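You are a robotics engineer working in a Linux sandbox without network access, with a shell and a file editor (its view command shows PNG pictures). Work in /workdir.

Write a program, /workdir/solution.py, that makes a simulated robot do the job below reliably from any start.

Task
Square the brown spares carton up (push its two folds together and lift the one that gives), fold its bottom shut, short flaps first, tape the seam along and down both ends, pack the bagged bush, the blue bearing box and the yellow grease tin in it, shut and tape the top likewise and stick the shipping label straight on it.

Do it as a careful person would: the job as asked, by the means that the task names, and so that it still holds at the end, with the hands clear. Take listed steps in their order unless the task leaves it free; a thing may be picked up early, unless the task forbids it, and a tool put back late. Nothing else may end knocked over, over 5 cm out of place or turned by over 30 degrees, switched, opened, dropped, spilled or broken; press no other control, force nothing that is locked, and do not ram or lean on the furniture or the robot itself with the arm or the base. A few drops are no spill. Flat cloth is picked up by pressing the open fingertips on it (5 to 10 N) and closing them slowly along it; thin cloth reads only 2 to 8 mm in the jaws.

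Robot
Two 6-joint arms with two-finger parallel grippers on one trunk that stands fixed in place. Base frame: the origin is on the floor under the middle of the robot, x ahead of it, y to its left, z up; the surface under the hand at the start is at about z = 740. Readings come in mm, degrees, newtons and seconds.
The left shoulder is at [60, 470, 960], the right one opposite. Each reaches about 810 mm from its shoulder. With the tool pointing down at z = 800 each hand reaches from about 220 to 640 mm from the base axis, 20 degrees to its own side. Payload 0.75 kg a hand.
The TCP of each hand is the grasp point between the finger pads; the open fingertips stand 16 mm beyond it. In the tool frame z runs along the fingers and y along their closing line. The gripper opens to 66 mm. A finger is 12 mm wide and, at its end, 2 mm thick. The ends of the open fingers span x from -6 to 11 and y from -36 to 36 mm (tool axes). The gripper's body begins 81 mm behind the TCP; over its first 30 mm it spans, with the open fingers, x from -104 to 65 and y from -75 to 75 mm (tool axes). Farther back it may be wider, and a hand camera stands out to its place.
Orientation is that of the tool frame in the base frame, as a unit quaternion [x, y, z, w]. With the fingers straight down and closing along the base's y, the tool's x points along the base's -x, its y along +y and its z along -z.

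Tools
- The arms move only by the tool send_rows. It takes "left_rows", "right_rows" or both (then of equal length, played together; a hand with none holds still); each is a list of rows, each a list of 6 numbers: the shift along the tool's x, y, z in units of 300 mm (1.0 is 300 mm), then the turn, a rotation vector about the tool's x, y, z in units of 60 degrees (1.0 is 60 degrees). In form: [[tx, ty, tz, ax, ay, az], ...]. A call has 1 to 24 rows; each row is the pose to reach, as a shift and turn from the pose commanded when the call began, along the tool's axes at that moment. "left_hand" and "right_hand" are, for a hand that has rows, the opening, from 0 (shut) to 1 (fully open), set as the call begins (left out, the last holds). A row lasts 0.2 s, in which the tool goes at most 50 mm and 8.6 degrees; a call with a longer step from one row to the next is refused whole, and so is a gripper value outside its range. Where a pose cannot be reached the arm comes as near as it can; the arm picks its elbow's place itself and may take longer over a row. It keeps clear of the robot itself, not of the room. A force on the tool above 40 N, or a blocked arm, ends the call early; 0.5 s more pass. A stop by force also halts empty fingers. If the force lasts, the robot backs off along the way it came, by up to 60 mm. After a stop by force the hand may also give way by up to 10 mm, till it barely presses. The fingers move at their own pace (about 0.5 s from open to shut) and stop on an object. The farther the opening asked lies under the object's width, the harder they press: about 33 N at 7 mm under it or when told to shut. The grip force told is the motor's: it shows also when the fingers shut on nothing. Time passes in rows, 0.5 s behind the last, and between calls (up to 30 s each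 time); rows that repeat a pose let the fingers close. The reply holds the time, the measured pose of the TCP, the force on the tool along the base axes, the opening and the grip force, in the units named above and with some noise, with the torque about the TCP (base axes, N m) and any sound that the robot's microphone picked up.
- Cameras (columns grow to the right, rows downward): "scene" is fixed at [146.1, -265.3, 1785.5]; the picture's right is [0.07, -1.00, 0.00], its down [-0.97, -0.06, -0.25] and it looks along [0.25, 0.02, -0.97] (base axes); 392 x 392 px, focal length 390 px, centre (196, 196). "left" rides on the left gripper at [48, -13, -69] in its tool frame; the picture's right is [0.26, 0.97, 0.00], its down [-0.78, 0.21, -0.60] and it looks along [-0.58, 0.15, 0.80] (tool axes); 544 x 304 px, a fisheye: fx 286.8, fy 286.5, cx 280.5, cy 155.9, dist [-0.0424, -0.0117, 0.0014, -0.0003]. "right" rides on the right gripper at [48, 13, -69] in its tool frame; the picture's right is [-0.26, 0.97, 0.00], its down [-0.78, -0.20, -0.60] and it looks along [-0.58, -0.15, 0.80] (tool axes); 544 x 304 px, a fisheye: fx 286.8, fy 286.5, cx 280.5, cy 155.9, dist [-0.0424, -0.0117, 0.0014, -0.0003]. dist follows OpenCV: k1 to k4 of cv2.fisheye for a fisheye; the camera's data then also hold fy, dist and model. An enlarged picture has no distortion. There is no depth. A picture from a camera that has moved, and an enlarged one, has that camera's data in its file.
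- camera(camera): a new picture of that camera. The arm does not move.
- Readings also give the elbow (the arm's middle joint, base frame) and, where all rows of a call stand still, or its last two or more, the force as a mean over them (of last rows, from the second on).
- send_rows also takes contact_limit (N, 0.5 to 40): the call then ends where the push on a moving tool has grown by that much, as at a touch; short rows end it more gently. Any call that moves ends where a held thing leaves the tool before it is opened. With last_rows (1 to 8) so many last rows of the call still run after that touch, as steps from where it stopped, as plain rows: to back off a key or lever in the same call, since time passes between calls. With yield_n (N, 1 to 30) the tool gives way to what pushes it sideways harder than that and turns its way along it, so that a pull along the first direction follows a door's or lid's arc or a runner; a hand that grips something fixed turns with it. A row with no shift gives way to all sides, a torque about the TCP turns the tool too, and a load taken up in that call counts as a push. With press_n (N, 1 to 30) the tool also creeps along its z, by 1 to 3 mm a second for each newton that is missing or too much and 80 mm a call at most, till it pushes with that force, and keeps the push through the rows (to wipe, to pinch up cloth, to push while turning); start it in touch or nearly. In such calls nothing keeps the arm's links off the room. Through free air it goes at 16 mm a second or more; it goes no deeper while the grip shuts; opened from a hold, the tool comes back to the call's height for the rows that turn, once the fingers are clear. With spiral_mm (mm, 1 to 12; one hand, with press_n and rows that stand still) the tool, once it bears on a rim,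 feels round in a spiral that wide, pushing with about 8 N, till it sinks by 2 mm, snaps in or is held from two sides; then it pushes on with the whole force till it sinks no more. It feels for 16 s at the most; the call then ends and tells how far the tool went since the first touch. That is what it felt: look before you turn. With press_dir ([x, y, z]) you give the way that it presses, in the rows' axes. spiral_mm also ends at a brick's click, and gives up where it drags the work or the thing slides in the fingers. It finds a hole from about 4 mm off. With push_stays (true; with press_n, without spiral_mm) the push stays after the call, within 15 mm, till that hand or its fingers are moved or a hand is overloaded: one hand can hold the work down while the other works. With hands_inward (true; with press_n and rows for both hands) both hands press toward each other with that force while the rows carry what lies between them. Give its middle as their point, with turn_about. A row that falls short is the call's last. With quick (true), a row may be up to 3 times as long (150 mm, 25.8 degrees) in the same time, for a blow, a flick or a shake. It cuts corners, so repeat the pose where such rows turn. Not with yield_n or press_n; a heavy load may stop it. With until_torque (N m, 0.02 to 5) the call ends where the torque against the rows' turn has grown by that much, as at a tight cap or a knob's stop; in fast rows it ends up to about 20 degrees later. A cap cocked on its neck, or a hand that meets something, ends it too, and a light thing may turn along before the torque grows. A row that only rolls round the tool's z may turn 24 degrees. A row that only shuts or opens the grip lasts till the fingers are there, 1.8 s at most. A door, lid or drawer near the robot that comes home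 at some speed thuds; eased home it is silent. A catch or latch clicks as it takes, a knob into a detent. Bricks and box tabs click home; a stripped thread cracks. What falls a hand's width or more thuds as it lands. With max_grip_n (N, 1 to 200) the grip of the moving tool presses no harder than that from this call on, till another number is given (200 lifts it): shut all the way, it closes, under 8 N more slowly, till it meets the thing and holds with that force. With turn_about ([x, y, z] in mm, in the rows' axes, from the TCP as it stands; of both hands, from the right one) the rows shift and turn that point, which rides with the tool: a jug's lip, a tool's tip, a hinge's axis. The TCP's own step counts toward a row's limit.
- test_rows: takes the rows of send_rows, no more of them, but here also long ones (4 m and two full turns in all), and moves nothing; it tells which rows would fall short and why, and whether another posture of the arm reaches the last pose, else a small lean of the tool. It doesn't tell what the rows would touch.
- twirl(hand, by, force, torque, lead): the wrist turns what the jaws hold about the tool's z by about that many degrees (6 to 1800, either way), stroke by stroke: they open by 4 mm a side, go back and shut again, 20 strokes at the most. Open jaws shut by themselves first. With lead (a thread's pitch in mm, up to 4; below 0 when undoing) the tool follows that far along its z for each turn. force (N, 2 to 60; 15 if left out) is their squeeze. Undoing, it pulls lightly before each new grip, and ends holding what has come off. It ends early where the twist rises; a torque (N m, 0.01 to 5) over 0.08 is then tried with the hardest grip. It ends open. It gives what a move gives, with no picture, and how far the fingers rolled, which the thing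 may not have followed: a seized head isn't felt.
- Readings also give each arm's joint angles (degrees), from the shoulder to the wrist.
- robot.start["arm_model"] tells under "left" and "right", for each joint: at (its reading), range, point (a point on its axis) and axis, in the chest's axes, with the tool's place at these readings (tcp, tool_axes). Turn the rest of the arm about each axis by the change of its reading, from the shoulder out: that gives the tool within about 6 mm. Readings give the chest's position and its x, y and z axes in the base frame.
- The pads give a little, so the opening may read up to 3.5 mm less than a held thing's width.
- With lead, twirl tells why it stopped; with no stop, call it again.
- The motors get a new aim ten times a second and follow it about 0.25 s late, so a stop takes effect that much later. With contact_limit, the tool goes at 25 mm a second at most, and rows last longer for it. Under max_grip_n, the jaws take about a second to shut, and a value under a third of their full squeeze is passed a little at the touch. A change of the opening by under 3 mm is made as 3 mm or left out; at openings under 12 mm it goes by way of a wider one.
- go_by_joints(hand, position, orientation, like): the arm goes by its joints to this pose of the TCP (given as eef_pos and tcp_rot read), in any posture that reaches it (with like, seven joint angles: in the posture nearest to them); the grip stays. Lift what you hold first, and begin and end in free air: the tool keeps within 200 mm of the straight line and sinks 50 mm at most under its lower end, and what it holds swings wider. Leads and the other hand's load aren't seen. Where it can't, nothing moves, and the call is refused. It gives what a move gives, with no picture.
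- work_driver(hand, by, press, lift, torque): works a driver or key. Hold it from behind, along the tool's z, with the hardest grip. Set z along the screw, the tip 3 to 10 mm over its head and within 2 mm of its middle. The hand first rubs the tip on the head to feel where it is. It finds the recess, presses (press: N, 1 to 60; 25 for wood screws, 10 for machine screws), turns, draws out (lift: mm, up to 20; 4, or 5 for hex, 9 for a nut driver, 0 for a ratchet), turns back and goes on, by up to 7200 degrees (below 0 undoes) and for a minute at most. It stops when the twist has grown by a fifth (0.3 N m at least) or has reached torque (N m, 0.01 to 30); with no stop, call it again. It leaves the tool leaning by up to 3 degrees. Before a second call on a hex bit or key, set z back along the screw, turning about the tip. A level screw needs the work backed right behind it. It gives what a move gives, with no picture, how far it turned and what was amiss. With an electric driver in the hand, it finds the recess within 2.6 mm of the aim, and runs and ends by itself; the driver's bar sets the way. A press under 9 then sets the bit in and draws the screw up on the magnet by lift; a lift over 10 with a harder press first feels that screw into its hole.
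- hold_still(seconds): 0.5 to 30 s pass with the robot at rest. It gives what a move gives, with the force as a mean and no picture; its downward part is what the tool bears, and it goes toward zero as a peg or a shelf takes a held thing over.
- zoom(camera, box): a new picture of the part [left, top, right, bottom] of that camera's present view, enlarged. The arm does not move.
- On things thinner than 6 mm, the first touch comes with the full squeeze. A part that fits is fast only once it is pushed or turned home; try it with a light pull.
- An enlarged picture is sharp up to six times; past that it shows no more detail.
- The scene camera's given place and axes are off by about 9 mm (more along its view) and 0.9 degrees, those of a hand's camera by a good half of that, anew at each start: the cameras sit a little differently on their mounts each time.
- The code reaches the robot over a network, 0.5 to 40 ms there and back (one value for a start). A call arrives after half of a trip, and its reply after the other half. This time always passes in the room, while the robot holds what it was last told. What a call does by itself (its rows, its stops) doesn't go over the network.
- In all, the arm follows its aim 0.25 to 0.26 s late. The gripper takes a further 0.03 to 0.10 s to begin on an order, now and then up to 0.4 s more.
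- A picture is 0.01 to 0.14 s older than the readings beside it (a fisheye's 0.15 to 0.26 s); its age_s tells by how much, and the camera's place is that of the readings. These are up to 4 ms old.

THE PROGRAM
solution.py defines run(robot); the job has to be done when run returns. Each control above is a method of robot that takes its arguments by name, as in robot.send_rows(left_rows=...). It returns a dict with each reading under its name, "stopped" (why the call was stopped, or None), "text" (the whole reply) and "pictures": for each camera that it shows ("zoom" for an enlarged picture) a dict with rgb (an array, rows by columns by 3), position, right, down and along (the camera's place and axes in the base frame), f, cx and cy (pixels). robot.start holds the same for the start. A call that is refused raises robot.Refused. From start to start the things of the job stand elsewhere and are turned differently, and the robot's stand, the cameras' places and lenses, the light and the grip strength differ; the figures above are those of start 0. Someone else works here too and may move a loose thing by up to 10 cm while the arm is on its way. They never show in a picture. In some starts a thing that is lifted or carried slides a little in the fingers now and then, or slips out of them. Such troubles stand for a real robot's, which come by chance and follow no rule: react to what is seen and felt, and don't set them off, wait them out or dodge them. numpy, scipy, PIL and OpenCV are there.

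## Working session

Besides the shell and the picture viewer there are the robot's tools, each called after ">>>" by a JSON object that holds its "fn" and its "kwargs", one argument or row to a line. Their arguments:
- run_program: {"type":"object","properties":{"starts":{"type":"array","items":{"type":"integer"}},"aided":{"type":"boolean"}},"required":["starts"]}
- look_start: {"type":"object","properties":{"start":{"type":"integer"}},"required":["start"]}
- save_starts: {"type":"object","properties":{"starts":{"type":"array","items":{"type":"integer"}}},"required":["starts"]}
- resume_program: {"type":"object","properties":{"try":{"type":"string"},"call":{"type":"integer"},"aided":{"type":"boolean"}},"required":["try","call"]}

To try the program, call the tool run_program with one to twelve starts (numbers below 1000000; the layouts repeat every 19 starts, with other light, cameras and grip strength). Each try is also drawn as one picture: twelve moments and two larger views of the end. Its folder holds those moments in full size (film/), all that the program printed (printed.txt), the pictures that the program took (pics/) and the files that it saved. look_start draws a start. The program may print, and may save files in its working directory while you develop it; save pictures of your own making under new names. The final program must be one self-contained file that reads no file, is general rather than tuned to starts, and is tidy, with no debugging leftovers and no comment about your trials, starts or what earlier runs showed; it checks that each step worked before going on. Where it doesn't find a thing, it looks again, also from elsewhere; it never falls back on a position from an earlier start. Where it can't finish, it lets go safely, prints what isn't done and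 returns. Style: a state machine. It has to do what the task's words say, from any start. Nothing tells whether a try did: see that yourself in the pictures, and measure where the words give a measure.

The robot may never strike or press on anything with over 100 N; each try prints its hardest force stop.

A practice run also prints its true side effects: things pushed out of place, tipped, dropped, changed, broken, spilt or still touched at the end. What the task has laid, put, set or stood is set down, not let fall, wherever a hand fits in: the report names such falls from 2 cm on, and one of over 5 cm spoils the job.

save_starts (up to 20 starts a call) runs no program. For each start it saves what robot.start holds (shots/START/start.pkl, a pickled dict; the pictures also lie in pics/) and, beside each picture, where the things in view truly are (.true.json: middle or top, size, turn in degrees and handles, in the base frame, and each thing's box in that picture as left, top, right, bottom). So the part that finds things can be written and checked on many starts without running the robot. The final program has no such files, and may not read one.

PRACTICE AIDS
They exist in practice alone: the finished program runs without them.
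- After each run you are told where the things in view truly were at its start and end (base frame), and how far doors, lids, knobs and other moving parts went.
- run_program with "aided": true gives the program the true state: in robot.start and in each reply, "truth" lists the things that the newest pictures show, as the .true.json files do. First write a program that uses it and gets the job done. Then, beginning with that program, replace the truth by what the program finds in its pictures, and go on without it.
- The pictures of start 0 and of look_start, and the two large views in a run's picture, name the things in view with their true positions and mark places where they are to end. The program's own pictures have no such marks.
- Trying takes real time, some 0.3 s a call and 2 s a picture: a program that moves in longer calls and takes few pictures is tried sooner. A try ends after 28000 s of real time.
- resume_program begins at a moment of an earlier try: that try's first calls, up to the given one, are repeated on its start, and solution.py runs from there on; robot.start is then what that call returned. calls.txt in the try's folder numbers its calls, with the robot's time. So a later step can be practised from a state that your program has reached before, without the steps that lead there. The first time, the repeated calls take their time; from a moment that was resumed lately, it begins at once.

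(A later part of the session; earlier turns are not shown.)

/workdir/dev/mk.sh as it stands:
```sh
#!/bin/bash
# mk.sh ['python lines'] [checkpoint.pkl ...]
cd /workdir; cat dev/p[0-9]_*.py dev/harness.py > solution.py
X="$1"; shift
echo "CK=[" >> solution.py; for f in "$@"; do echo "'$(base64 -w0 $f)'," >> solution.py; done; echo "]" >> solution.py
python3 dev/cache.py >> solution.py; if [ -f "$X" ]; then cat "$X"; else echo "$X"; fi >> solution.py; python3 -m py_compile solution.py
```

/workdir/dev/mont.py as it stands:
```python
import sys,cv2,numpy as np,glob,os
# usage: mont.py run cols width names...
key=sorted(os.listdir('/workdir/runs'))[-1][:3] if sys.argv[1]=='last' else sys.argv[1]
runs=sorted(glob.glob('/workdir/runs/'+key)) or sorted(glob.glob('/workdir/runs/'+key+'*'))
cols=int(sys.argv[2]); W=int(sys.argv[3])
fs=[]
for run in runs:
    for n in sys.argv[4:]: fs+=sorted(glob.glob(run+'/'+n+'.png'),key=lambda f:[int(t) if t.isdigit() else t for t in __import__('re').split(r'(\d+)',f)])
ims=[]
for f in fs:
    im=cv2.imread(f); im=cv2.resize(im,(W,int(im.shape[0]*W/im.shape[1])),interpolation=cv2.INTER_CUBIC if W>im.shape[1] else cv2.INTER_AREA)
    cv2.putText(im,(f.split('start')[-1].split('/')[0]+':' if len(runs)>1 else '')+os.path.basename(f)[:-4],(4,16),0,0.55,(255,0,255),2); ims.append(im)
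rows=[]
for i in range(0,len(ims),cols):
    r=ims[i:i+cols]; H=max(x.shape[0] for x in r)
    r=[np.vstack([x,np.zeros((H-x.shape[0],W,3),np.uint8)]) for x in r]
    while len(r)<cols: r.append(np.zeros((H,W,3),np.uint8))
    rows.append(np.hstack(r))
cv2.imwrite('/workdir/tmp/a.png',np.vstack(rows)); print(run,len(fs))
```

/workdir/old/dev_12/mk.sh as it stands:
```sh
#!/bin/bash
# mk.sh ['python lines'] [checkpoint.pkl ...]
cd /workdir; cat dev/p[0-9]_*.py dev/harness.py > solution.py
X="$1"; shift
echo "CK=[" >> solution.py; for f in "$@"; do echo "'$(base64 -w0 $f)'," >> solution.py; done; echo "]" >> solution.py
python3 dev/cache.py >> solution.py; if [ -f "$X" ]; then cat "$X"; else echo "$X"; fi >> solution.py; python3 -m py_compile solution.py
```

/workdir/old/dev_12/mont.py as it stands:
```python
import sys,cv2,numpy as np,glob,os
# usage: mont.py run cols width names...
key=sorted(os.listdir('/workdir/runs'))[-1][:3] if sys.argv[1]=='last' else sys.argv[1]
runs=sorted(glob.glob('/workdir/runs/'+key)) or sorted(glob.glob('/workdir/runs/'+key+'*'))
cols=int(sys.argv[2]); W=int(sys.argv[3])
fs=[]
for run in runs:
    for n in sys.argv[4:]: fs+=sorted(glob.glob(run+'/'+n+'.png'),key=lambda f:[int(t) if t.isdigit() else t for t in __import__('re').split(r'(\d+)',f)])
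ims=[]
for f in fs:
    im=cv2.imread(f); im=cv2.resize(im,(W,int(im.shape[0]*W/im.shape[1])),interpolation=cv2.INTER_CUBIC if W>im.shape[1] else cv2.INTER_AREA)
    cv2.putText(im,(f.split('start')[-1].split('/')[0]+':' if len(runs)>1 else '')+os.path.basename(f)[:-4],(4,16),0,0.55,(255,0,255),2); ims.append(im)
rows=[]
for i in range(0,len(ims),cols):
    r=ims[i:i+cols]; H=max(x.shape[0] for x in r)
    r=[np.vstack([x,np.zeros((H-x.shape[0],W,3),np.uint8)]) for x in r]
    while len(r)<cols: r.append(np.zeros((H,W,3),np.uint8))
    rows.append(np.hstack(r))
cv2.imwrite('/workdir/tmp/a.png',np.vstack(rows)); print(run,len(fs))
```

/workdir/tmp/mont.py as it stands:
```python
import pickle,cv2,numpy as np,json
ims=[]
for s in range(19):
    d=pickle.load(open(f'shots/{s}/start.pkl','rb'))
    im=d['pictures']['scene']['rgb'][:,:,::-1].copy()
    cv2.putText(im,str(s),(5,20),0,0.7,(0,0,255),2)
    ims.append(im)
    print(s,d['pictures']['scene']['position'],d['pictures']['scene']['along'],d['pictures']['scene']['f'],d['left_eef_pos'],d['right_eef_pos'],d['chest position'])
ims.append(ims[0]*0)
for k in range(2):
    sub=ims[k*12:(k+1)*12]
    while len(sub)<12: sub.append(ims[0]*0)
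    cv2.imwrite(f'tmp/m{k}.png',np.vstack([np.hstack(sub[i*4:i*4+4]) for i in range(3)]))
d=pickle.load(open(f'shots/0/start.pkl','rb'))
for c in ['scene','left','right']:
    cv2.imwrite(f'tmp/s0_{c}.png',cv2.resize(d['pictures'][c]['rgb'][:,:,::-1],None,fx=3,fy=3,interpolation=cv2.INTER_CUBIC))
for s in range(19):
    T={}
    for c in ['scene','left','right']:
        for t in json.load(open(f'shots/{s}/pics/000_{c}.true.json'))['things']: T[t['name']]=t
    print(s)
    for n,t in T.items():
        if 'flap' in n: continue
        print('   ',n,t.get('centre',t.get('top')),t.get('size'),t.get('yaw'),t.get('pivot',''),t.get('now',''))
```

```bash
cd /workdir; cp solution.py old/final_106.py; dev/mk.sh 'CACHE=False
STOP_AT=lambda job,name: name=="stand_up" or job.visits["square"]>=4'; python3 dev/mont.py 106_start215/pics 3 520 298_right 301_right 312_right 327_right 343_right 359_right 375_right 390_right 430_right; cp tmp/a.png tmp/b.png; ls runs/106_start219/pics/*_right.png | xargs -n1 basename | tr '\n' ' '; ls runs/106_start218/pics/*_right.png | xargs -n1 basename | tr '\n' ' '
```

```text
/workdir/runs/106_start215/pics 9
000_right.png 006_right.png 046_right.png 049_right.png 053_right.png 057_right.png 060_right.png 064_right.png 067_right.png 075_right.png 082_right.png 235_right.png 260_right.png 273_right.png 324_right.png 327_right.png 339_right.png 342_right.png 352_right.png 355_right.png 365_right.png 368_right.png 381_right.png 384_right.png 398_right.png 401_right.png 414_right.png 418_right.png 430_right.png 433_right.png 441_right.png 443_right.png 468_right.png 493_right.png 509_right.png 540_right.png 558_right.png 585_right.png 605_right.png 642_right.png 645_right.png 664_right.png 667_right.png 674_right.png 676_right.png 683_right.png 685_right.png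 693_right.png 696_right.png 703_right.png 705_right.png 712_right.png 714_right.png 720_right.png 722_right.png 728_right.png 730_right.png 738_right.png 741_right.png 747_right.png 749_right.png 756_right.png 758_right.png 764_right.png 766_right.png 773_right.png 776_right.png 000_right.png 007_right.png 045_right.png 048_right.png 052_right.png 056_right.png 061_right.png 064_right.png 068_right.png 075_right.png 082_right.png 178_right.png 203_right.png 225_right.png 250_right.png 271_right.png 295_right.png 308_right.png 371_right.png 396_right.png 413_right.png 441_right.png 458_right.png 484_right.png 502_right.png 539_right.png 566_right.png 587_right.png 593_right.png 599_right.png 605_right.png 612_right.png 618_right.png 624_right.png 630_right.png 637_right.png 643_right.png 649_right.png 655_right.png 662_right.png 668_right.png 
```

>>> {"fn": "run_program", "kwargs": {
  "starts": [221,215,218,219],
  "aided": true
}}

```text
start 221: the program ran to its end; ended at 213 s after 154 calls; force stops 0; side effects: none; picture: runs/107_start221/film.png
truly, at the start (base frame, mm): brown spares carton middle [278.0, -240.0, 742.0], turned -89.0 degrees; bagged bush middle [275.0, 37.0, 760.0], turned -65.0 degrees; brown spares carton inside top [233.0, -241.0, 828.0], turned -89.0 degrees; blue bearing box middle [240.0, 118.0, 751.0], turned -20.0 degrees; yellow grease tin middle [332.0, 224.0, 755.0], turned 155.0 degrees; shipping label middle [378.0, 24.0, 815.0], turned -74.0 degrees; label feeder middle [403.0, 31.0, 777.0], turned -74.0 degrees; brown spares carton back top flap middle [376.0, -407.0, 752.0], turned to 0.0 degrees (shut 90.0, open 0.0); carton leaflet middle [620.0, -392.0, 873.0], turned -91.0 degrees; brown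 spares carton front top flap middle [372.0, -237.0, 742.0], turned to 0.0 degrees (shut 90.0, open 0.0); brown spares carton back wall middle [282.0, -409.0, 752.0], turned to 178.0 degrees (shut 90.0, open 0.0); brown spares carton left top flap middle [367.0, -202.0, 749.0], turned to 0.0 degrees (shut 90.0, open 0.0); brown spares carton left wall middle [277.0, -205.0, 749.0], turned to 2.0 degrees (shut 90.0, open 0.0); brown spares carton back bottom flap middle [188.0, -412.0, 752.0], turned to 0.0 degrees (shut 90.0, open 0.0); brown spares carton left bottom flap middle [187.0, -207.0, 749.0], turned to 0.0 degrees (shut 90.0, open 0.0); brown spares carton front bottom flap middle [184.0, -242.0, 742.0], turned to 0.0 degrees (shut 90.0, open 0.0)
truly, at the end (base frame, mm): brown spares carton middle [315.0, -283.0, 742.0], turned -90.0 degrees; bagged bush middle [275.0, 37.0, 760.0], turned -65.0 degrees; blue bearing box middle [240.0, 118.0, 751.0], turned -20.0 degrees; yellow grease tin middle [332.0, 224.0, 755.0], turned 155.0 degrees; shipping label middle [378.0, 24.0, 815.0], turned -74.0 degrees; green tote tag middle [220.0, 605.0, 783.0], turned -90.0 degrees; cross divider middle [385.0, 568.0, 768.0], turned 0.0 degrees; cross divider middle [385.0, 616.0, 768.0], turned 0.0 degrees; divider stand middle [333.0, 640.0, 753.0], turned -90.0 degrees; cross divider middle [385.0, 664.0, 768.0], turned 0.0 degrees; red tape gun middle [395.0, -668.0, 769.0], turned 10.0 degrees; brown spares carton right bottom flap middle [226.0, -414.0, 828.0], turned to 0.0 degrees (shut 90.0, open 0.0); brown spares carton right wall middle [316.0, -413.0, 828.0], turned to 84.1 degrees (shut 90.0, open 0.0); brown spares carton right top flap middle [406.0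, -413.0, 828.0], turned to -0.0 degrees (shut 90.0, open 0.0); brown spares carton back bottom flap middle [221.0, -301.0, 915.0], turned to 0.0 degrees (shut 90.0, open 0.0)
truly, parts that move: brown spares carton back top flap turns from 90 (shut) to 0 (open) degrees: 0 at the start, 0 to 0 on the way, 0 at the end; brown spares carton front top flap turns from 90 (shut) to 0 (open) degrees: 0 at the start, 0 to 0.2 on the way, 0.2 at the end; brown spares carton back wall turns from 90 (shut) to 0 (open) degrees: 178 at the start, 45 to 178 on the way, 95.9 at the end; brown spares carton left top flap turns from 90 (shut) to 0 (open) degrees: 0 at the start, 0 to 0 on the way, 0 at the end; brown spares carton left wall turns from 90 (shut) to 0 (open) degrees: 2 at the start, 2 to 135.1 on the way, 84.1 at the end; brown spares carton back bottom flap turns from 90 (shut) to 0 (open) degrees: 0 at the start, 0 to 0 on the way, 0 at the end; brown spares carton left bottom flap turns from 90 (shut) to 0 (open) degrees: 0 at the start, 0 to 0 on the way, 0 at the end; brown spares carton front bottom flap turns from 90 (shut) to 0 (open) degrees: 0 at the start, 0 to 0.1 on the way, 0.1 at the end
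Not done: shut and tape its bottom; pack the bagged bush; pack the blue bearing box; pack the yellow grease tin; shut and tape its top; stick the label on

start 215: the program ran to its end; ended at 158 s after 120 calls; force stops 0; side effects: none; picture: runs/107_start215/film.png
truly, at the start (base frame, mm): brown spares carton middle [370.0, -195.0, 742.0], turned -90.0 degrees; bagged bush middle [402.0, 0.0, 760.0], turned -69.0 degrees; brown spares carton inside top [325.0, -195.0, 828.0], turned -90.0 degrees; blue bearing box middle [260.0, 67.0, 751.0], turned -171.0 degrees; yellow grease tin middle [333.0, 157.0, 755.0], turned 83.0 degrees; shipping label middle [500.0, 30.0, 815.0], turned -90.0 degrees; brown spares carton back top flap middle [464.0, -365.0, 752.0], turned to 0.0 degrees (shut 90.0, open 0.0); brown spares carton back wall middle [370.0, -365.0, 752.0], turned to 178.0 degrees (shut 90.0, open 0.0); brown spares carton front top flap middle [464.0, -195.0, 742.0], turned to 0.0 degrees (shut 90.0, open 0.0); brown spares carton left top flap middle [460.0, -160.0, 749.0], turned to 0.0 degrees (shut 90.0, open 0.0); brown spares carton left wall middle [370.0, -160.0, 749.0], turned to 2.0 degrees (shut 90.0, open 0.0); brown spares carton back bottom flap middle [276.0, -365.0, 752.0], turned to 0.0 degrees (shut 90.0, open 0.0); brown spares carton front bottom flap middle [276.0, -195.0, 742.0], turned to 0.0 degrees (shut 90.0, open 0.0); brown spares carton left bottom flap middle [280.0, -160.0, 749.0], turned to 0.0 degrees (shut 90.0, open 0.0); carton leaflet middle [759.0, -300.0, 873.0], turned -90.0 degrees; label feeder middle [526.0, 30.0, 777.0], turned -90.0 degrees
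truly, at the end (base frame, mm): brown spares carton middle [368.0, -260.0, 742.0], turned -89.0 degrees; bagged bush middle [347.0, 78.0, 760.0], turned -114.0 degrees; blue bearing box middle [260.0, 67.0, 751.0], turned -171.0 degrees; yellow grease tin middle [333.0, 157.0, 755.0], turned 83.0 degrees; shipping label middle [500.0, 30.0, 815.0], turned -90.0 degrees; cross divider middle [435.0, 568.0, 768.0], turned 0.0 degrees; cross divider middle [435.0, 616.0, 768.0], turned 0.0 degrees; divider stand middle [383.0, 640.0, 753.0], turned -90.0 degrees; cross divider middle [435.0, 664.0, 768.0], turned 0.0 degrees; red tape gun middle [399.0, -616.0, 769.0], turned 10.0 degrees; brown spares carton right bottom flap middle [280.0, -392.0, 828.0], turned to -0.0 degrees (shut 90.0, open 0.0); brown spares carton right wall middle [369.0, -390.0, 828.0], turned to 84.1 degrees (shut 90.0, open 0.0)
truly, parts that move: brown spares carton back top flap turns from 90 (shut) to 0 (open) degrees: 0 at the start, 0 to 0 on the way, 0 at the end; brown spares carton back wall turns from 90 (shut) to 0 (open) degrees: 178 at the start, 45 to 178 on the way, 95.9 at the end; brown spares carton front top flap turns from 90 (shut) to 0 (open) degrees: 0 at the start, 0 to 0.5 on the way, 0.5 at the end; brown spares carton left top flap turns from 90 (shut) to 0 (open) degrees: 0 at the start, 0 to 0 on the way, 0 at the end; brown spares carton left wall turns from 90 (shut) to 0 (open) degrees: 2 at the start, 2 to 135.1 on the way, 84.1 at the end; brown spares carton back bottom flap turns from 90 (shut) to 0 (open) degrees: 0 at the start, 0 to 0 on the way, 0 at the end; brown spares carton front bottom flap turns from 90 (shut) to 0 (open) degrees: 0 at the start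, 0 to 0.1 on the way, 0.1 at the end; brown spares carton left bottom flap turns from 90 (shut) to 0 (open) degrees: 0 at the start, 0 to 0 on the way, 0 at the end
Not done: shut and tape its bottom; pack the bagged bush; pack the blue bearing box; pack the yellow grease tin; shut and tape its top; stick the label on

start 218: the program ran to its end; ended at 141 s after 102 calls; force stops 0; side effects: none; picture: runs/107_start218/film.png
truly, at the start (base frame, mm): brown spares carton middle [329.0, -169.0, 742.0], turned -85.0 degrees; bagged bush middle [343.0, 62.0, 760.0], turned -67.0 degrees; brown spares carton inside top [284.0, -173.0, 828.0], turned -85.0 degrees; blue bearing box middle [235.0, 46.0, 751.0], turned -34.0 degrees; yellow grease tin middle [375.0, 186.0, 755.0], turned -47.0 degrees; shipping label middle [499.0, 36.0, 815.0], turned -77.0 degrees; brown spares carton left wall middle [326.0, -134.0, 749.0], turned to 2.0 degrees (shut 90.0, open 0.0); brown spares carton left bottom flap middle [236.0, -142.0, 749.0], turned to 0.0 degrees (shut 90.0, open 0.0); brown spares carton front bottom flap middle [235.0, -177.0, 742.0], turned to 0.0 degrees (shut 90.0, open 0.0); brown spares carton left top flap middle [415.0, -126.0, 749.0], turned to 0.0 degrees (shut 90.0, open 0.0); brown spares carton front top flap middle [422.0, -161.0, 742.0], turned to 0.0 degrees (shut 90.0, open 0.0); brown spares carton back wall middle [344.0, -338.0, 752.0], turned to 178.0 degrees (shut 90.0, open 0.0); label feeder middle [525.0, 42.0, 777.0], turned -77.0 degrees; brown spares carton back bottom flap middle [250.0, -347.0, 752.0], turned to 0.0 degrees (shut 90.0, open 0.0); brown spares carton back top flap middle [437.0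, -330.0, 752.0], turned to 0.0 degrees (shut 90.0, open 0.0)
truly, at the end (base frame, mm): brown spares carton middle [326.0, -210.0, 742.0], turned -85.0 degrees; bagged bush middle [343.0, 62.0, 760.0], turned -67.0 degrees; brown spares carton inside top [282.0, -214.0, 828.0], turned -85.0 degrees; blue bearing box middle [235.0, 46.0, 751.0], turned -34.0 degrees; yellow grease tin middle [375.0, 186.0, 755.0], turned -47.0 degrees; shipping label middle [499.0, 36.0, 815.0], turned -77.0 degrees; green tote tag middle [220.0, 605.0, 783.0], turned -90.0 degrees; cross divider middle [385.0, 568.0, 768.0], turned 0.0 degrees; cross divider middle [385.0, 616.0, 768.0], turned 0.0 degrees; divider stand middle [333.0, 640.0, 753.0], turned -90.0 degrees; cross divider middle [385.0, 664.0, 768.0], turned 0.0 degrees; red tape gun middle [348.0, -599.0, 769.0], turned 13.0 degrees; brown spares carton right bottom flap middle [248.0, -349.0, 828.0], turned to -0.0 degrees (shut 90.0, open 0.0)
truly, parts that move: brown spares carton left wall turns from 90 (shut) to 0 (open) degrees: 2 at the start, 2 to 135.1 on the way, 83.5 at the end; brown spares carton left bottom flap turns from 90 (shut) to 0 (open) degrees: 0 at the start, 0 to 1.3 on the way, 1.2 at the end; brown spares carton front bottom flap turns from 90 (shut) to 0 (open) degrees: 0 at the start, 0 to 0.1 on the way, 0.1 at the end; brown spares carton left top flap turns from 90 (shut) to 0 (open) degrees: 0 at the start, 0 to 0 on the way, 0 at the end; brown spares carton front top flap turns from 90 (shut) to 0 (open) degrees: 0 at the start, 0 to 0.3 on the way, 0.3 at the end; brown spares carton back wall turns from 90 (shut) to 0 (open) degrees: 178 at the start, 45 to 178 on the way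, 96.5 at the end; brown spares carton back bottom flap turns from 90 (shut) to 0 (open) degrees: 0 at the start, 0 to 0 on the way, 0 at the end; brown spares carton back top flap turns from 90 (shut) to 0 (open) degrees: 0 at the start, 0 to 0 on the way, 0 at the end
Not done: shut and tape its bottom; pack the bagged bush; pack the blue bearing box; pack the yellow grease tin; shut and tape its top; stick the label on

start 219: the program ran to its end; ended at 205 s after 139 calls; force stops 0; side effects: none; picture: runs/107_start219/film.png
truly, at the start (base frame, mm): brown spares carton middle [470.0, -245.0, 742.0], turned -90.0 degrees; bagged bush middle [431.0, 41.0, 760.0], turned -36.0 degrees; brown spares carton inside top [425.0, -245.0, 828.0], turned -90.0 degrees; blue bearing box middle [551.0, 107.0, 751.0], turned -136.0 degrees; yellow grease tin middle [454.0, 125.0, 755.0], turned -27.0 degrees; shipping label middle [600.0, -20.0, 815.0], turned -90.0 degrees; brown spares carton front bottom flap middle [376.0, -245.0, 742.0], turned to 0.0 degrees (shut 90.0, open 0.0); brown spares carton left bottom flap middle [380.0, -210.0, 749.0], turned to 0.0 degrees (shut 90.0, open 0.0); brown spares carton back bottom flap middle [376.0, -415.0, 752.0], turned to 0.0 degrees (shut 90.0, open 0.0); brown spares carton left wall middle [470.0, -210.0, 749.0], turned to 2.0 degrees (shut 90.0, open 0.0); brown spares carton back wall middle [470.0, -415.0, 752.0], turned to 178.0 degrees (shut 90.0, open 0.0); brown spares carton left top flap middle [560.0, -210.0, 749.0], turned to 0.0 degrees (shut 90.0, open 0.0); brown spares carton front top flap middle [564.0, -245.0, 742.0], turned to 0.0 degrees (shut 90.0, open 0.0);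 brown spares carton back top flap middle [564.0, -415.0, 752.0], turned to 0.0 degrees (shut 90.0, open 0.0); label feeder middle [626.0, -20.0, 777.0], turned -90.0 degrees
truly, at the end (base frame, mm): brown spares carton middle [406.0, -205.0, 742.0], turned -89.0 degrees; bagged bush middle [431.0, 41.0, 760.0], turned -36.0 degrees; brown spares carton inside top [361.0, -206.0, 828.0], turned -89.0 degrees; blue bearing box middle [551.0, 107.0, 751.0], turned -136.0 degrees; yellow grease tin middle [454.0, 125.0, 755.0], turned -27.0 degrees; shipping label middle [600.0, -20.0, 815.0], turned -90.0 degrees; green tote tag middle [370.0, 555.0, 783.0], turned -90.0 degrees; cross divider middle [535.0, 518.0, 768.0], turned 0.0 degrees; divider stand middle [483.0, 590.0, 753.0], turned -90.0 degrees; cross divider middle [535.0, 566.0, 768.0], turned 0.0 degrees; cross divider middle [535.0, 614.0, 768.0], turned 0.0 degrees
truly, parts that move: brown spares carton front bottom flap turns from 90 (shut) to 0 (open) degrees: 0 at the start, 0 to 0.1 on the way, 0.1 at the end; brown spares carton left bottom flap turns from 90 (shut) to 0 (open) degrees: 0 at the start, 0 to 0.4 on the way, 0.3 at the end; brown spares carton back bottom flap turns from 90 (shut) to 0 (open) degrees: 0 at the start, 0 to 0 on the way, 0 at the end; brown spares carton left wall turns from 90 (shut) to 0 (open) degrees: 2 at the start, 2 to 135.1 on the way, 84.1 at the end; brown spares carton back wall turns from 90 (shut) to 0 (open) degrees: 178 at the start, 45 to 178 on the way, 95.9 at the end; brown spares carton left top flap turns from 90 (shut) to 0 (open) degrees: 0 at the start, 0 to 0 on the way, 0 at the end; brown spares carton front top flap turns from 90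 (shut) to 0 (open) degrees: 0 at the start, 0 to 0.4 on the way, 0.4 at the end; brown spares carton back top flap turns from 90 (shut) to 0 (open) degrees: 0 at the start, 0 to 0 on the way, 0 at the end
Not done: shut and tape its bottom; pack the bagged bush; pack the blue bearing box; pack the yellow grease tin; shut and tape its top; stick the label on
```

View /workdir/tmp/b.png

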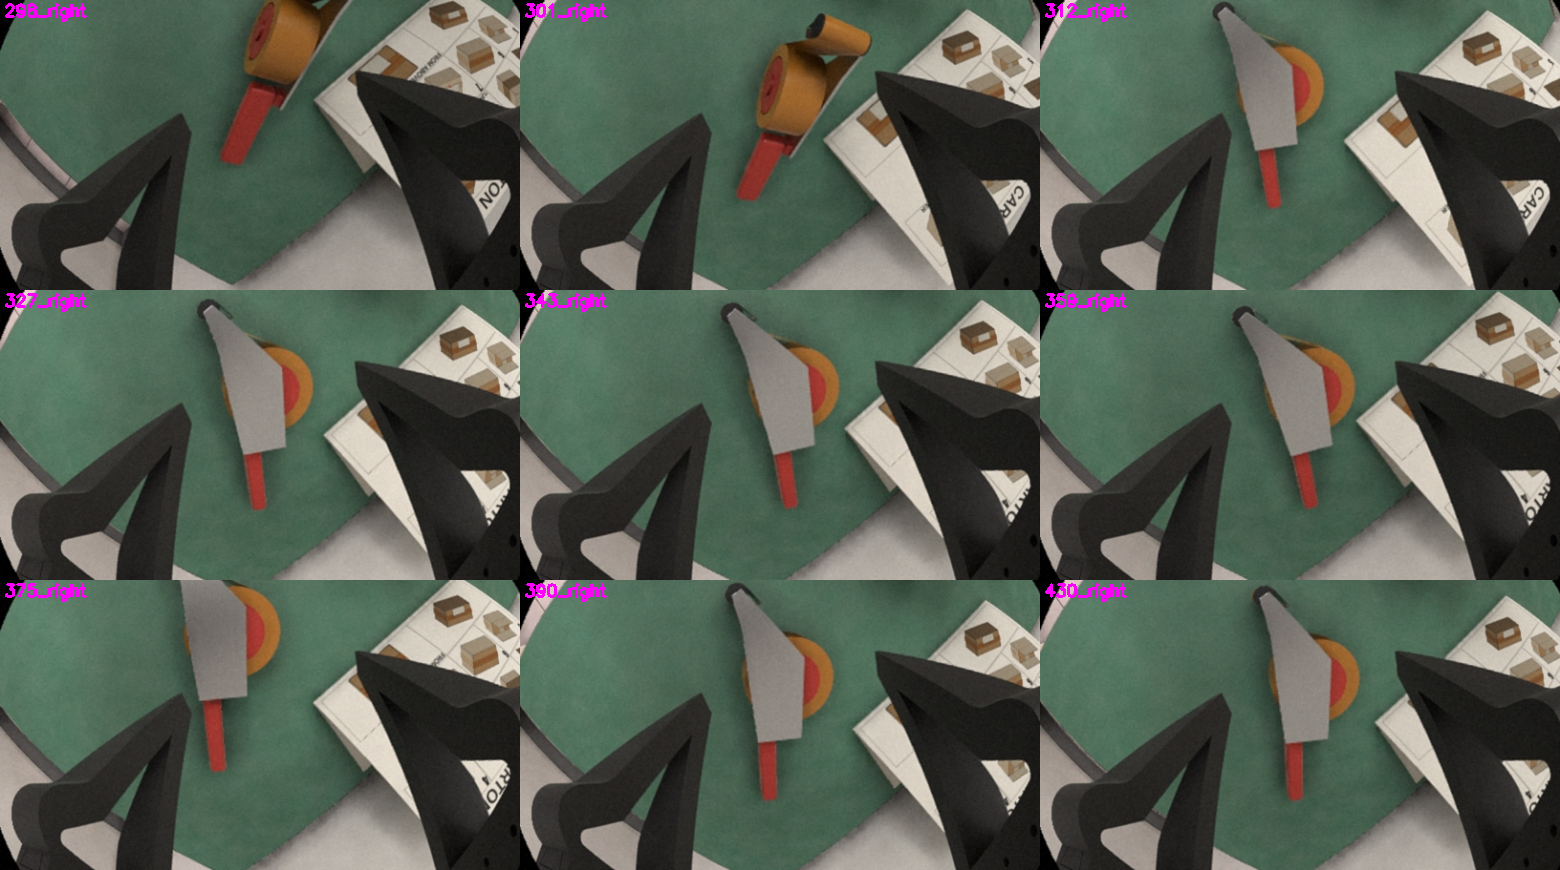

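```bash
cd /workdir; for s in 221 215; do echo "--- $s"; sed -n '/== make_room/,$p' runs/107_start$s/log.txt | cut -c1-190 | grep -v "rest "; done; sed -n 130,165p runs/106_start215/calls.txt | awk '{printf "%s:%s:%s ", $1,$2,$4}'; echo; sed -n 245,335p runs/106_start215/calls.txt | awk '{printf "%s:%s:%s ", $1,$2,substr($4,1,4)}'; ls runs/107_start219/ck* runs/107_start218/ck* runs/107_start215/ck*; sed -n 1,40p dev/p3_see.py
```

```text
--- 221
== make_room #72 t 65
STANCE plan [ 325. -215.] 21 109
PLAN [ 277.5 -242.     1.3] -> [ 320.  -255.     1.3] 40 room, cost (-1, 275)
CHOSE right look_from.make [30.   0.3 -0.5 -1. ] [-17. -29. 129.   1.  73.  38.]
   GUN [ 361. -611.] 31 err [-9.6 -2.4  0.2]
   gun 59 (360, -600, 1030, 25) 112 [-52.   5. 127.  45.  41.  82.]
NUDGE [ 361.4 -610.9] 31 [0. 0. 1.] -> [ 420. -660.] 10
CHOSE right shift_gun.make [ 10. 180.   0.] [-42.   1. 123.   7.  53. 100.]
#84 at r p [ 313 -670  763] e [-0.6  1.3 -0.4] F [0 0 3] w 45.0 q [-42  21 129  16  28  89]
#93 down r p [ 357 -699  766] e [3.3 0.3 2.7] F [ 0  0 -1] w 21.8 q [-39  25 121  12  28 116]
== place_gun #95 t 103
CHOSE right look_from.make [30.   0.3 -0.5 -1. ] [-21. -17. 119.   1.  70.  32.]
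   GUN [ 423. -659.] 10 err [-9.2 -5.8  0.5]
== make_room #98 t 106
STANCE plan [ 325. -215.] 21 108
PLAN [ 277.4 -241.8    1.3] -> [ 320.  -255.     1.3] 40 room, cost (-1, 225)
   gun 59 (360, -600, 1030, 25) 122 [-51.   6. 127.  45.  41.  83.]
CARRY left bagged bush 28 [68. 35. 76. -4. 70. 68.] [64. 34. 80. -4. 67. 64.]
CARRY left blue bearing box 36 [  59.   18.  104.   -4.   59. -140.] [  64.   19.  106.   -4.   55. -135.]
CARRY left yellow grease tin 24 [ 48.  11. 116.  -4.  55.  17.] [ 43.  16. 111.  -4.  54.  13.]
CHOSE drag [ 320.  -255.     1.3] (18, (0, -85.0, 0, 0, 1))
#107 dragged r p [ 324 -338  769] e [-0.6  1.8  1.4] F [-11   2  26] w 65.7 q [ 29  18 133  -4  29  28]
== make_room #113 t 133
STANCE plan [ 325. -215.] 21 108
PLAN [ 323.5 -251.6   -0.8] -> [ 320.  -255.    -0.8] 40 room, cost (0, 215)
   gun 59 (360, -600, 1030, 25) 122 [-51.   6. 127.  45.  41.  83.]
CARRY left bagged bush 28 [68. 35. 76. -4. 70. 68.] [64. 34. 80. -4. 67. 64.]
CARRY left blue bearing box 36 [  59.   18.  104.   -4.   59. -140.] [  64.   19.  106.   -4.   55. -135.]
CARRY left yellow grease tin 24 [ 48.  11. 116.  -4.  55.  17.] [ 43.  16. 111.  -4.  54.  13.]
CHOSE drag [ 320.  -255.    -0.8] (17, (0, -85.0, 0, 0, 1))
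#120 dragged r p [ 323 -338  770] e [1.4 2.1 2.1] F [ 6  4 12] w 65.4 q [ 29  17 134  -5  28  29]
== make_room #126 t 155
STANCE plan [ 325. -215.] 21 108
PLAN [ 320.1 -253.8   -0.5] -> [ 320.1 -253.8   -0.5] 35 room, cost (6, 153)
   gun 59 (360, -600, 1030, 25) 122 [-51.   6. 127.  45.  41.  83.]
CARRY left bagged bush 28 [68. 35. 76. -4. 70. 68.] [64. 34. 80. -4. 67. 64.]
CARRY left blue bearing box 36 [  59.   18.  104.   -4.   59. -140.] [  64.   19.  106.   -4.   55. -135.]
CARRY left yellow grease tin 24 [ 48.  11. 116.  -4.  55.  17.] [ 43.  16. 111.  -4.  54.  13.]
== square #128 t 155
CHOSE left square_carton.<lambda> [] [ 64.  46.  55.   9.  60. -32.]
CHOSE right square_carton.<lambda> [] [ -20.  -10.  129.   -5.   61. -110.]
   folds [ -4.  126.9   5.3] [  -9.9 -285.2   14.7]
   20N [ -9.3 125.3   5.4] [ -10.1 -284.9   30.4]
   up [-16.5 122.    4.9] [  -9.5 -275.6   75.5]
#145 98 l p [ 307 -148  758] e [ 8.3  2.1 -1.4] F [ 2  2 -3] w 36.0 q [ 63  59  68  69  22 -89]
#145 98 r p [ 309 -383  924] e [ 1.3 -0.2  1.5] F [-4 -4 16] w 36.1 q [ 37  -2 124 -26  74 -44]
#147 alone r p [ 308 -378  922] e [ 0.4  5.1 -0.4] F [-1 -1 11] w 35.9 q [ 38  -1 124 -25  73 -44]
#148 135 r p [ 310 -286  876] e [ 0.7 -0.2  0.9] F [-1 -3  9] w 35.9 q [ 51  17 111 -24  76 -30]
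#149 pressed r p [ 310 -281  875] e [1.5 5.3 0.5] F [  0 -12  31] w 35.8 q [ 51  17 111 -24  75 -30]
TUBE [ 315.3 -286.2    0.2   84.8]
   TRUTH  carton@[ 315 -283  742] y-90.0 t0 rw=84 pe gun@[ 395 -668  769] y10.0 t0
== stand_up #154 t 213
END t 213 calls 154 ['shut and tape its bottom', 'pack the bagged bush', 'pack the blue bearing box', 'pack the yellow grease tin', 'shut and tape its top', 'stick the label on'] {}
--- 215
== make_room #71 t 72
STANCE plan [ 355. -185.] 29 18
PLAN [ 366.6 -193.1    0.3] -> [ 366.6 -193.1    0.3] 75 room, cost (25, 101)
   gun 67 (360, -600, 1030, 25) 90 [-45.  -1. 135.  54.  35.  83.]
   ITEM bagged [398.   1.] err [-4.1  0.9] 0 z [740.0, 780.0] tilt 0
CARRY right bagged bush 63 [ 72.  32.  91. -21.  33.  43.] [  32.   18.   78.   25.   99. -124.]
CARRY right bagged bush 88 [ 69.  33.  89. -20.  33.  39.] [  32.   18.   78.   25.   99. -124.]
CARRY right bagged bush 71 [ 74.  47.  63. -27.  58.  71.] [  32.   18.   78.   25.   99. -124.]
CARRY right bagged bush 999
CARRY right bagged bush 135 [ 66.  39.  79. -15.  37.  31.] [  32.   18.   78.   25.   99. -124.]
CARRY right bagged bush 999
CARRY right bagged bush 999
CARRY right bagged bush 999
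CARRY right bagged bush 76 [ 72.  48.  60. -26.  58.  69.] [  32.   18.   78.   25.   99. -124.]
CARRY right bagged bush 999
CARRY right bagged bush 999
CARRY right bagged bush 999
CARRY right bagged bush 120 [ 68.  37.  81. -17.  36.  35.] [  32.   18.   78.   25.   99. -124.]
CARRY right bagged bush 999
CARRY right bagged bush 999
CARRY right bagged bush 999
CARRY right bagged bush 999
CARRY right bagged bush 999
CARRY right bagged bush 999
CARRY right bagged bush 999
CARRY right bagged bush 999
CARRY right bagged bush 116 [ 71.  44.  68. -27.  55.  70.] [  32.   18.   78.   25.   99. -124.]
CARRY right bagged bush 999
CARRY right bagged bush 999
CARRY right bagged bush 137 [ 65.  38.  80.  27.  42. -57.] [  32.   18.   78.   25.   99. -124.]
CARRY right bagged bush 999
CARRY right bagged bush 999
CARRY right bagged bush 999
CARRY right bagged bush 999
CARRY right bagged bush 999
CARRY right bagged bush 999
CARRY right bagged bush 999
CARRY right bagged bush 999
CARRY right bagged bush 999
CARRY right bagged bush 999
CARRY right bagged bush 999
CARRY right bagged bush 999
CARRY right bagged bush 999
CARRY right bagged bush 999
CARRY right bagged bush 999
CARRY right bagged bush 999
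CARRY right bagged bush 999
CARRY right bagged bush 999
CARRY right bagged bush 999
CARRY right bagged bush 999
CARRY left bagged bush 27 [ 65.  44.  62. -14.  66.  68.] [56. 24. 98. -4. 42. 11.]
CARRY right bagged bush 28 [ 72.  42.  74. -33.  59.  88.] [ 60.  41.  71.  13.  39. -22.]
ASIDE bagged bush left [397.9   0.9] [340.  80.] True
CARRY left bagged bush 27 [ 65.  44.  62. -14.  66.  68.] [56. 24. 98. -4. 42. 11.]
   ITEM bagged [398.   3.] err [-3.6  2.5] 0 z [740.0, 780.0] tilt 0
#82 at l p [398   3 772] e [-2.3  0.9  1.9] F [ 0 -1  1] w 66.0 q [ 59  53  62 -15  56  64]
#89 down l p [343  79 772] e [1.2 0.7 4.7] F [-1  3  9] w 41.2 q [ 55  34 101  -5  28  13]
== make_room #91 t 103
STANCE plan [ 355. -185.] 29 18
PLAN [ 366.6 -193.1    0.3] -> [ 366.6 -193.1    0.3] 75 room, cost (25, 89)
   gun 67 (360, -600, 1030, 25) 90 [-45.  -1. 135.  54.  35.  83.]
CARRY left bagged bush 21 [58. 27. 89.  0. 62. 11.] [54. 32. 82.  0. 63.  8.]
CARRY left blue bearing box 31 [  60.   23.   96.    0.   59. -112.] [  65.   26.   94.    0.   58. -108.]
CARRY left yellow grease tin 23 [ 54.  16. 106.   0.  55.  22.] [ 50.  21. 102.   0.  55. -12.]
== square #94 t 105
CHOSE left square_carton.<lambda> [] [ 56.  38.  68.  16.  53. -43.]
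CHOSE right square_carton.<lambda> [] [  -9.   -5.  122.    1.   62. -100.]
   folds [ -3.7 125.8   3.7] [ -11.8 -284.7   12.1]
   20N [ -3.4 124.5   4.9] [ -12.7 -283.4   29.3]
   up [ -2.5 124.5   5.3] [ -10.5 -270.7   75.2]
#111 98 l p [ 354 -124  756] e [10.7  5.3 -3.4] F [ 3  1 -4] w 36.0 q [ 57  59  68  73  22 -94]
#111 98 r p [ 355 -362  922] e [-1.  -0.3 -0.7] F [-4 -5 14] w 36.3 q [ 32   6 113 -20  75 -51]
#113 alone r p [ 355 -355  920] e [-1.8  6.7 -2.7] F [-2 -1  8] w 36.0 q [ 33   7 113 -20  75 -50]
#114 135 r p [ 353 -264  874] e [-3.1  1.  -0.7] F [-5 -5 12] w 35.6 q [ 46  23 100 -20  79 -38]
#115 pressed r p [ 354 -260  874] e [-1.6  4.8 -0.5] F [ -3 -12  33] w 36.3 q [ 46  24 100 -19  79 -38]
TUBE [ 364.  -258.8    1.1   84.5]
   TRUTH  carton@[ 368 -260  742] y-89.0 t0 rw=84 pe gun@[ 399 -616  769] y10.0 t0
== stand_up #120 t 158
END t 158 calls 120 ['shut and tape its bottom', 'pack the bagged bush', 'pack the blue bearing box', 'pack the yellow grease tin', 'shut and tape its top', 'stick the label on'] {}
130:170.6:send_rows 131:171.7:send_rows 132:172.8:send_rows 133:173.7:send_rows 134:177.1:send_rows 135:179.3:go_by_joints 136:180.4:send_rows 137:180.5:camera 138:182.9:go_by_joints 139:182.9:camera 140:183.0:zoom 141:194.4:send_rows 142:196.1:go_by_joints 143:198.0:send_rows 144:198.9:send_rows 145:199.9:send_rows 146:201.0:send_rows 147:202.9:send_rows 148:204.3:send_rows 149:205.4:send_rows 150:207.1:send_rows 151:209.3:send_rows 152:210.2:send_rows 153:211.9:send_rows 154:213.2:send_rows 155:215.0:send_rows 156:217.5:send_rows 157:218.6:send_rows 158:220.3:send_rows 159:222.5:go_by_joints 160:225.4:send_rows 161:227.2:send_rows 162:228.3:send_rows 163:233.7:send_rows 164:234.6:send_rows 165:236.5:go_by_joints 
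245:366.9:send 246:372.3:send 247:377.6:send 248:381.5:send 249:382.2:send 250:382.2:came 251:384.6:send 252:387.7:send 253:389.0:send 254:390.7:send 255:392.7:go_b 256:394.5:send 257:396.6:go_b 258:396.6:zoom 259:402.7:came 260:406.3:send 261:408.1:send 262:408.1:came 263:410.4:send 264:411.4:send 265:411.4:came 266:414.4:send 267:417.0:send 268:418.7:send 269:421.6:send 270:425.0:send 271:426.6:go_b 272:426.7:zoom 273:433.6:go_b 274:434.8:send 275:434.8:came 276:436.2:go_b 277:437.2:send 278:437.2:came 279:439.9:go_b 280:441.3:send 281:442.2:send 282:443.1:send 283:445.2:send 284:446.9:send 285:448.8:go_b 286:448.8:zoom 287:454.9:go_b 288:456.1:send 289:456.1:came 290:457.4:go_b 291:458.3:send 292:458.3:came 293:461.7:send 294:462.6:send 295:463.6:send 296:464.5:send 297:466.2:send 298:467.0:send 299:468.7:send 300:473.2:send 301:473.2:zoom 302:479.7:go_b 303:481.2:send 304:481.2:came 305:482.6:go_b 306:483.5:send 307:483.5:came 308:486.6:send 309:487.6:send 310:488.5:send 311:489.4:send 312:491.3:send 313:492.1:send 314:493.8:send 315:498.4:send 316:498.4:zoom 317:504.7:go_b 318:505.8:send 319:505.9:came 320:507.1:go_b 321:508.0:send 322:508.1:came 323:511.0:go_b 324:511.9:send 325:512.9:send 326:514.6:send 327:517.3:send 328:520.3:send 329:523.0:send 330:524.8:go_b 331:524.8:zoom 332:531.0:go_b 333:532.5:send 334:532.5:came 335:534.2:go_b runs/107_start215/ck_000_survey.pkl
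runs/107_start215/ck_009_calibrate.pkl
runs/107_start215/ck_056_survey.pkl
runs/107_start215/ck_071_make_room.pkl
runs/107_start215/ck_091_make_room.pkl
runs/107_start215/ck_094_square.pkl
runs/107_start215/ck_120_stand_up.pkl
runs/107_start218/ck_000_survey.pkl
runs/107_start218/ck_010_calibrate.pkl
runs/107_start218/ck_059_survey.pkl
runs/107_start218/ck_073_make_room.pkl
runs/107_start218/ck_076_square.pkl
runs/107_start218/ck_102_stand_up.pkl
runs/107_start219/ck_000_survey.pkl
runs/107_start219/ck_009_calibrate.pkl
runs/107_start219/ck_058_survey.pkl
runs/107_start219/ck_073_make_room.pkl
runs/107_start219/ck_093_make_room.pkl
runs/107_start219/ck_111_make_room.pkl
runs/107_start219/ck_113_square.pkl
runs/107_start219/ck_139_stand_up.pkl

# ---------------------------------------------------------------- pictures

LENS = {hand: facing(V(47.8, 12.8 * s, -69.4), V(-0.578, -0.153 * s, 0.802), V(-0.775, -0.206 * s, -0.597))
        for hand, s in SIGN.items()}
SIGHT = {hand: unit(LENS[hand][:3, 2] + V(0.25, 0, 0.1)) for hand in HANDS}  # where the fingers hide least
WIDE_SIGHT = {hand: unit(LENS[hand][:3, 2] + V(0.12, 0, 0.05)) for hand in HANDS}  # with more of the picture all round


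def remount(on_tool, mount):
    return shift(*(on_tool[:3, 3] + mount[:3])) @ turn(*mount[3:]) @ shift(*-on_tool[:3, 3]) @ on_tool


def opened(mask, size=3):
    return cv2.morphologyEx(mask.astype(np.uint8), cv2.MORPH_OPEN, np.ones((size, size), np.uint8)) > 0


def grown(mask, size):
    return cv2.dilate(mask.astype(np.uint8), np.ones((size, size), np.uint8)) > 0


def crossings(score, where, most):
    """Some of the sub-pixel places at which the score changes its sign."""
    found = []
    for axis in (0, 1):
        after = np.roll(score, -1, axis)
        hit = where & (score * after < 0)
        hit[-1, :] = hit[:, -1] = False
        y, x = np.nonzero(hit)
        t = score[hit] / (score[hit] - after[hit])
        found.append(np.c_[x + t * axis, y + t * (1 - axis)] + 0.5)
    return np.random.default_rng(0).permutation(np.vstack(found))[:most]


def tint(rgb):
    """Factors for red, green and blue that make the green mat in this picture grey."""
    image = cv2.blur(rgb.astype(np.float32), (3, 3)).reshape(-1, 3) + 2
    red, _, blue = np.log(image / image[:, 1:2]).T
    mat = (red < -0.17) & (red > -0.55) & (blue < -0.05) & (blue > -0.45) & (image[:, 1] > 45)
    return np.exp(-V(np.median(red[mat]), 0, np.median(blue[mat]))) if mat.sum() > 500 else V(1.38, 1, 1.23)
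```

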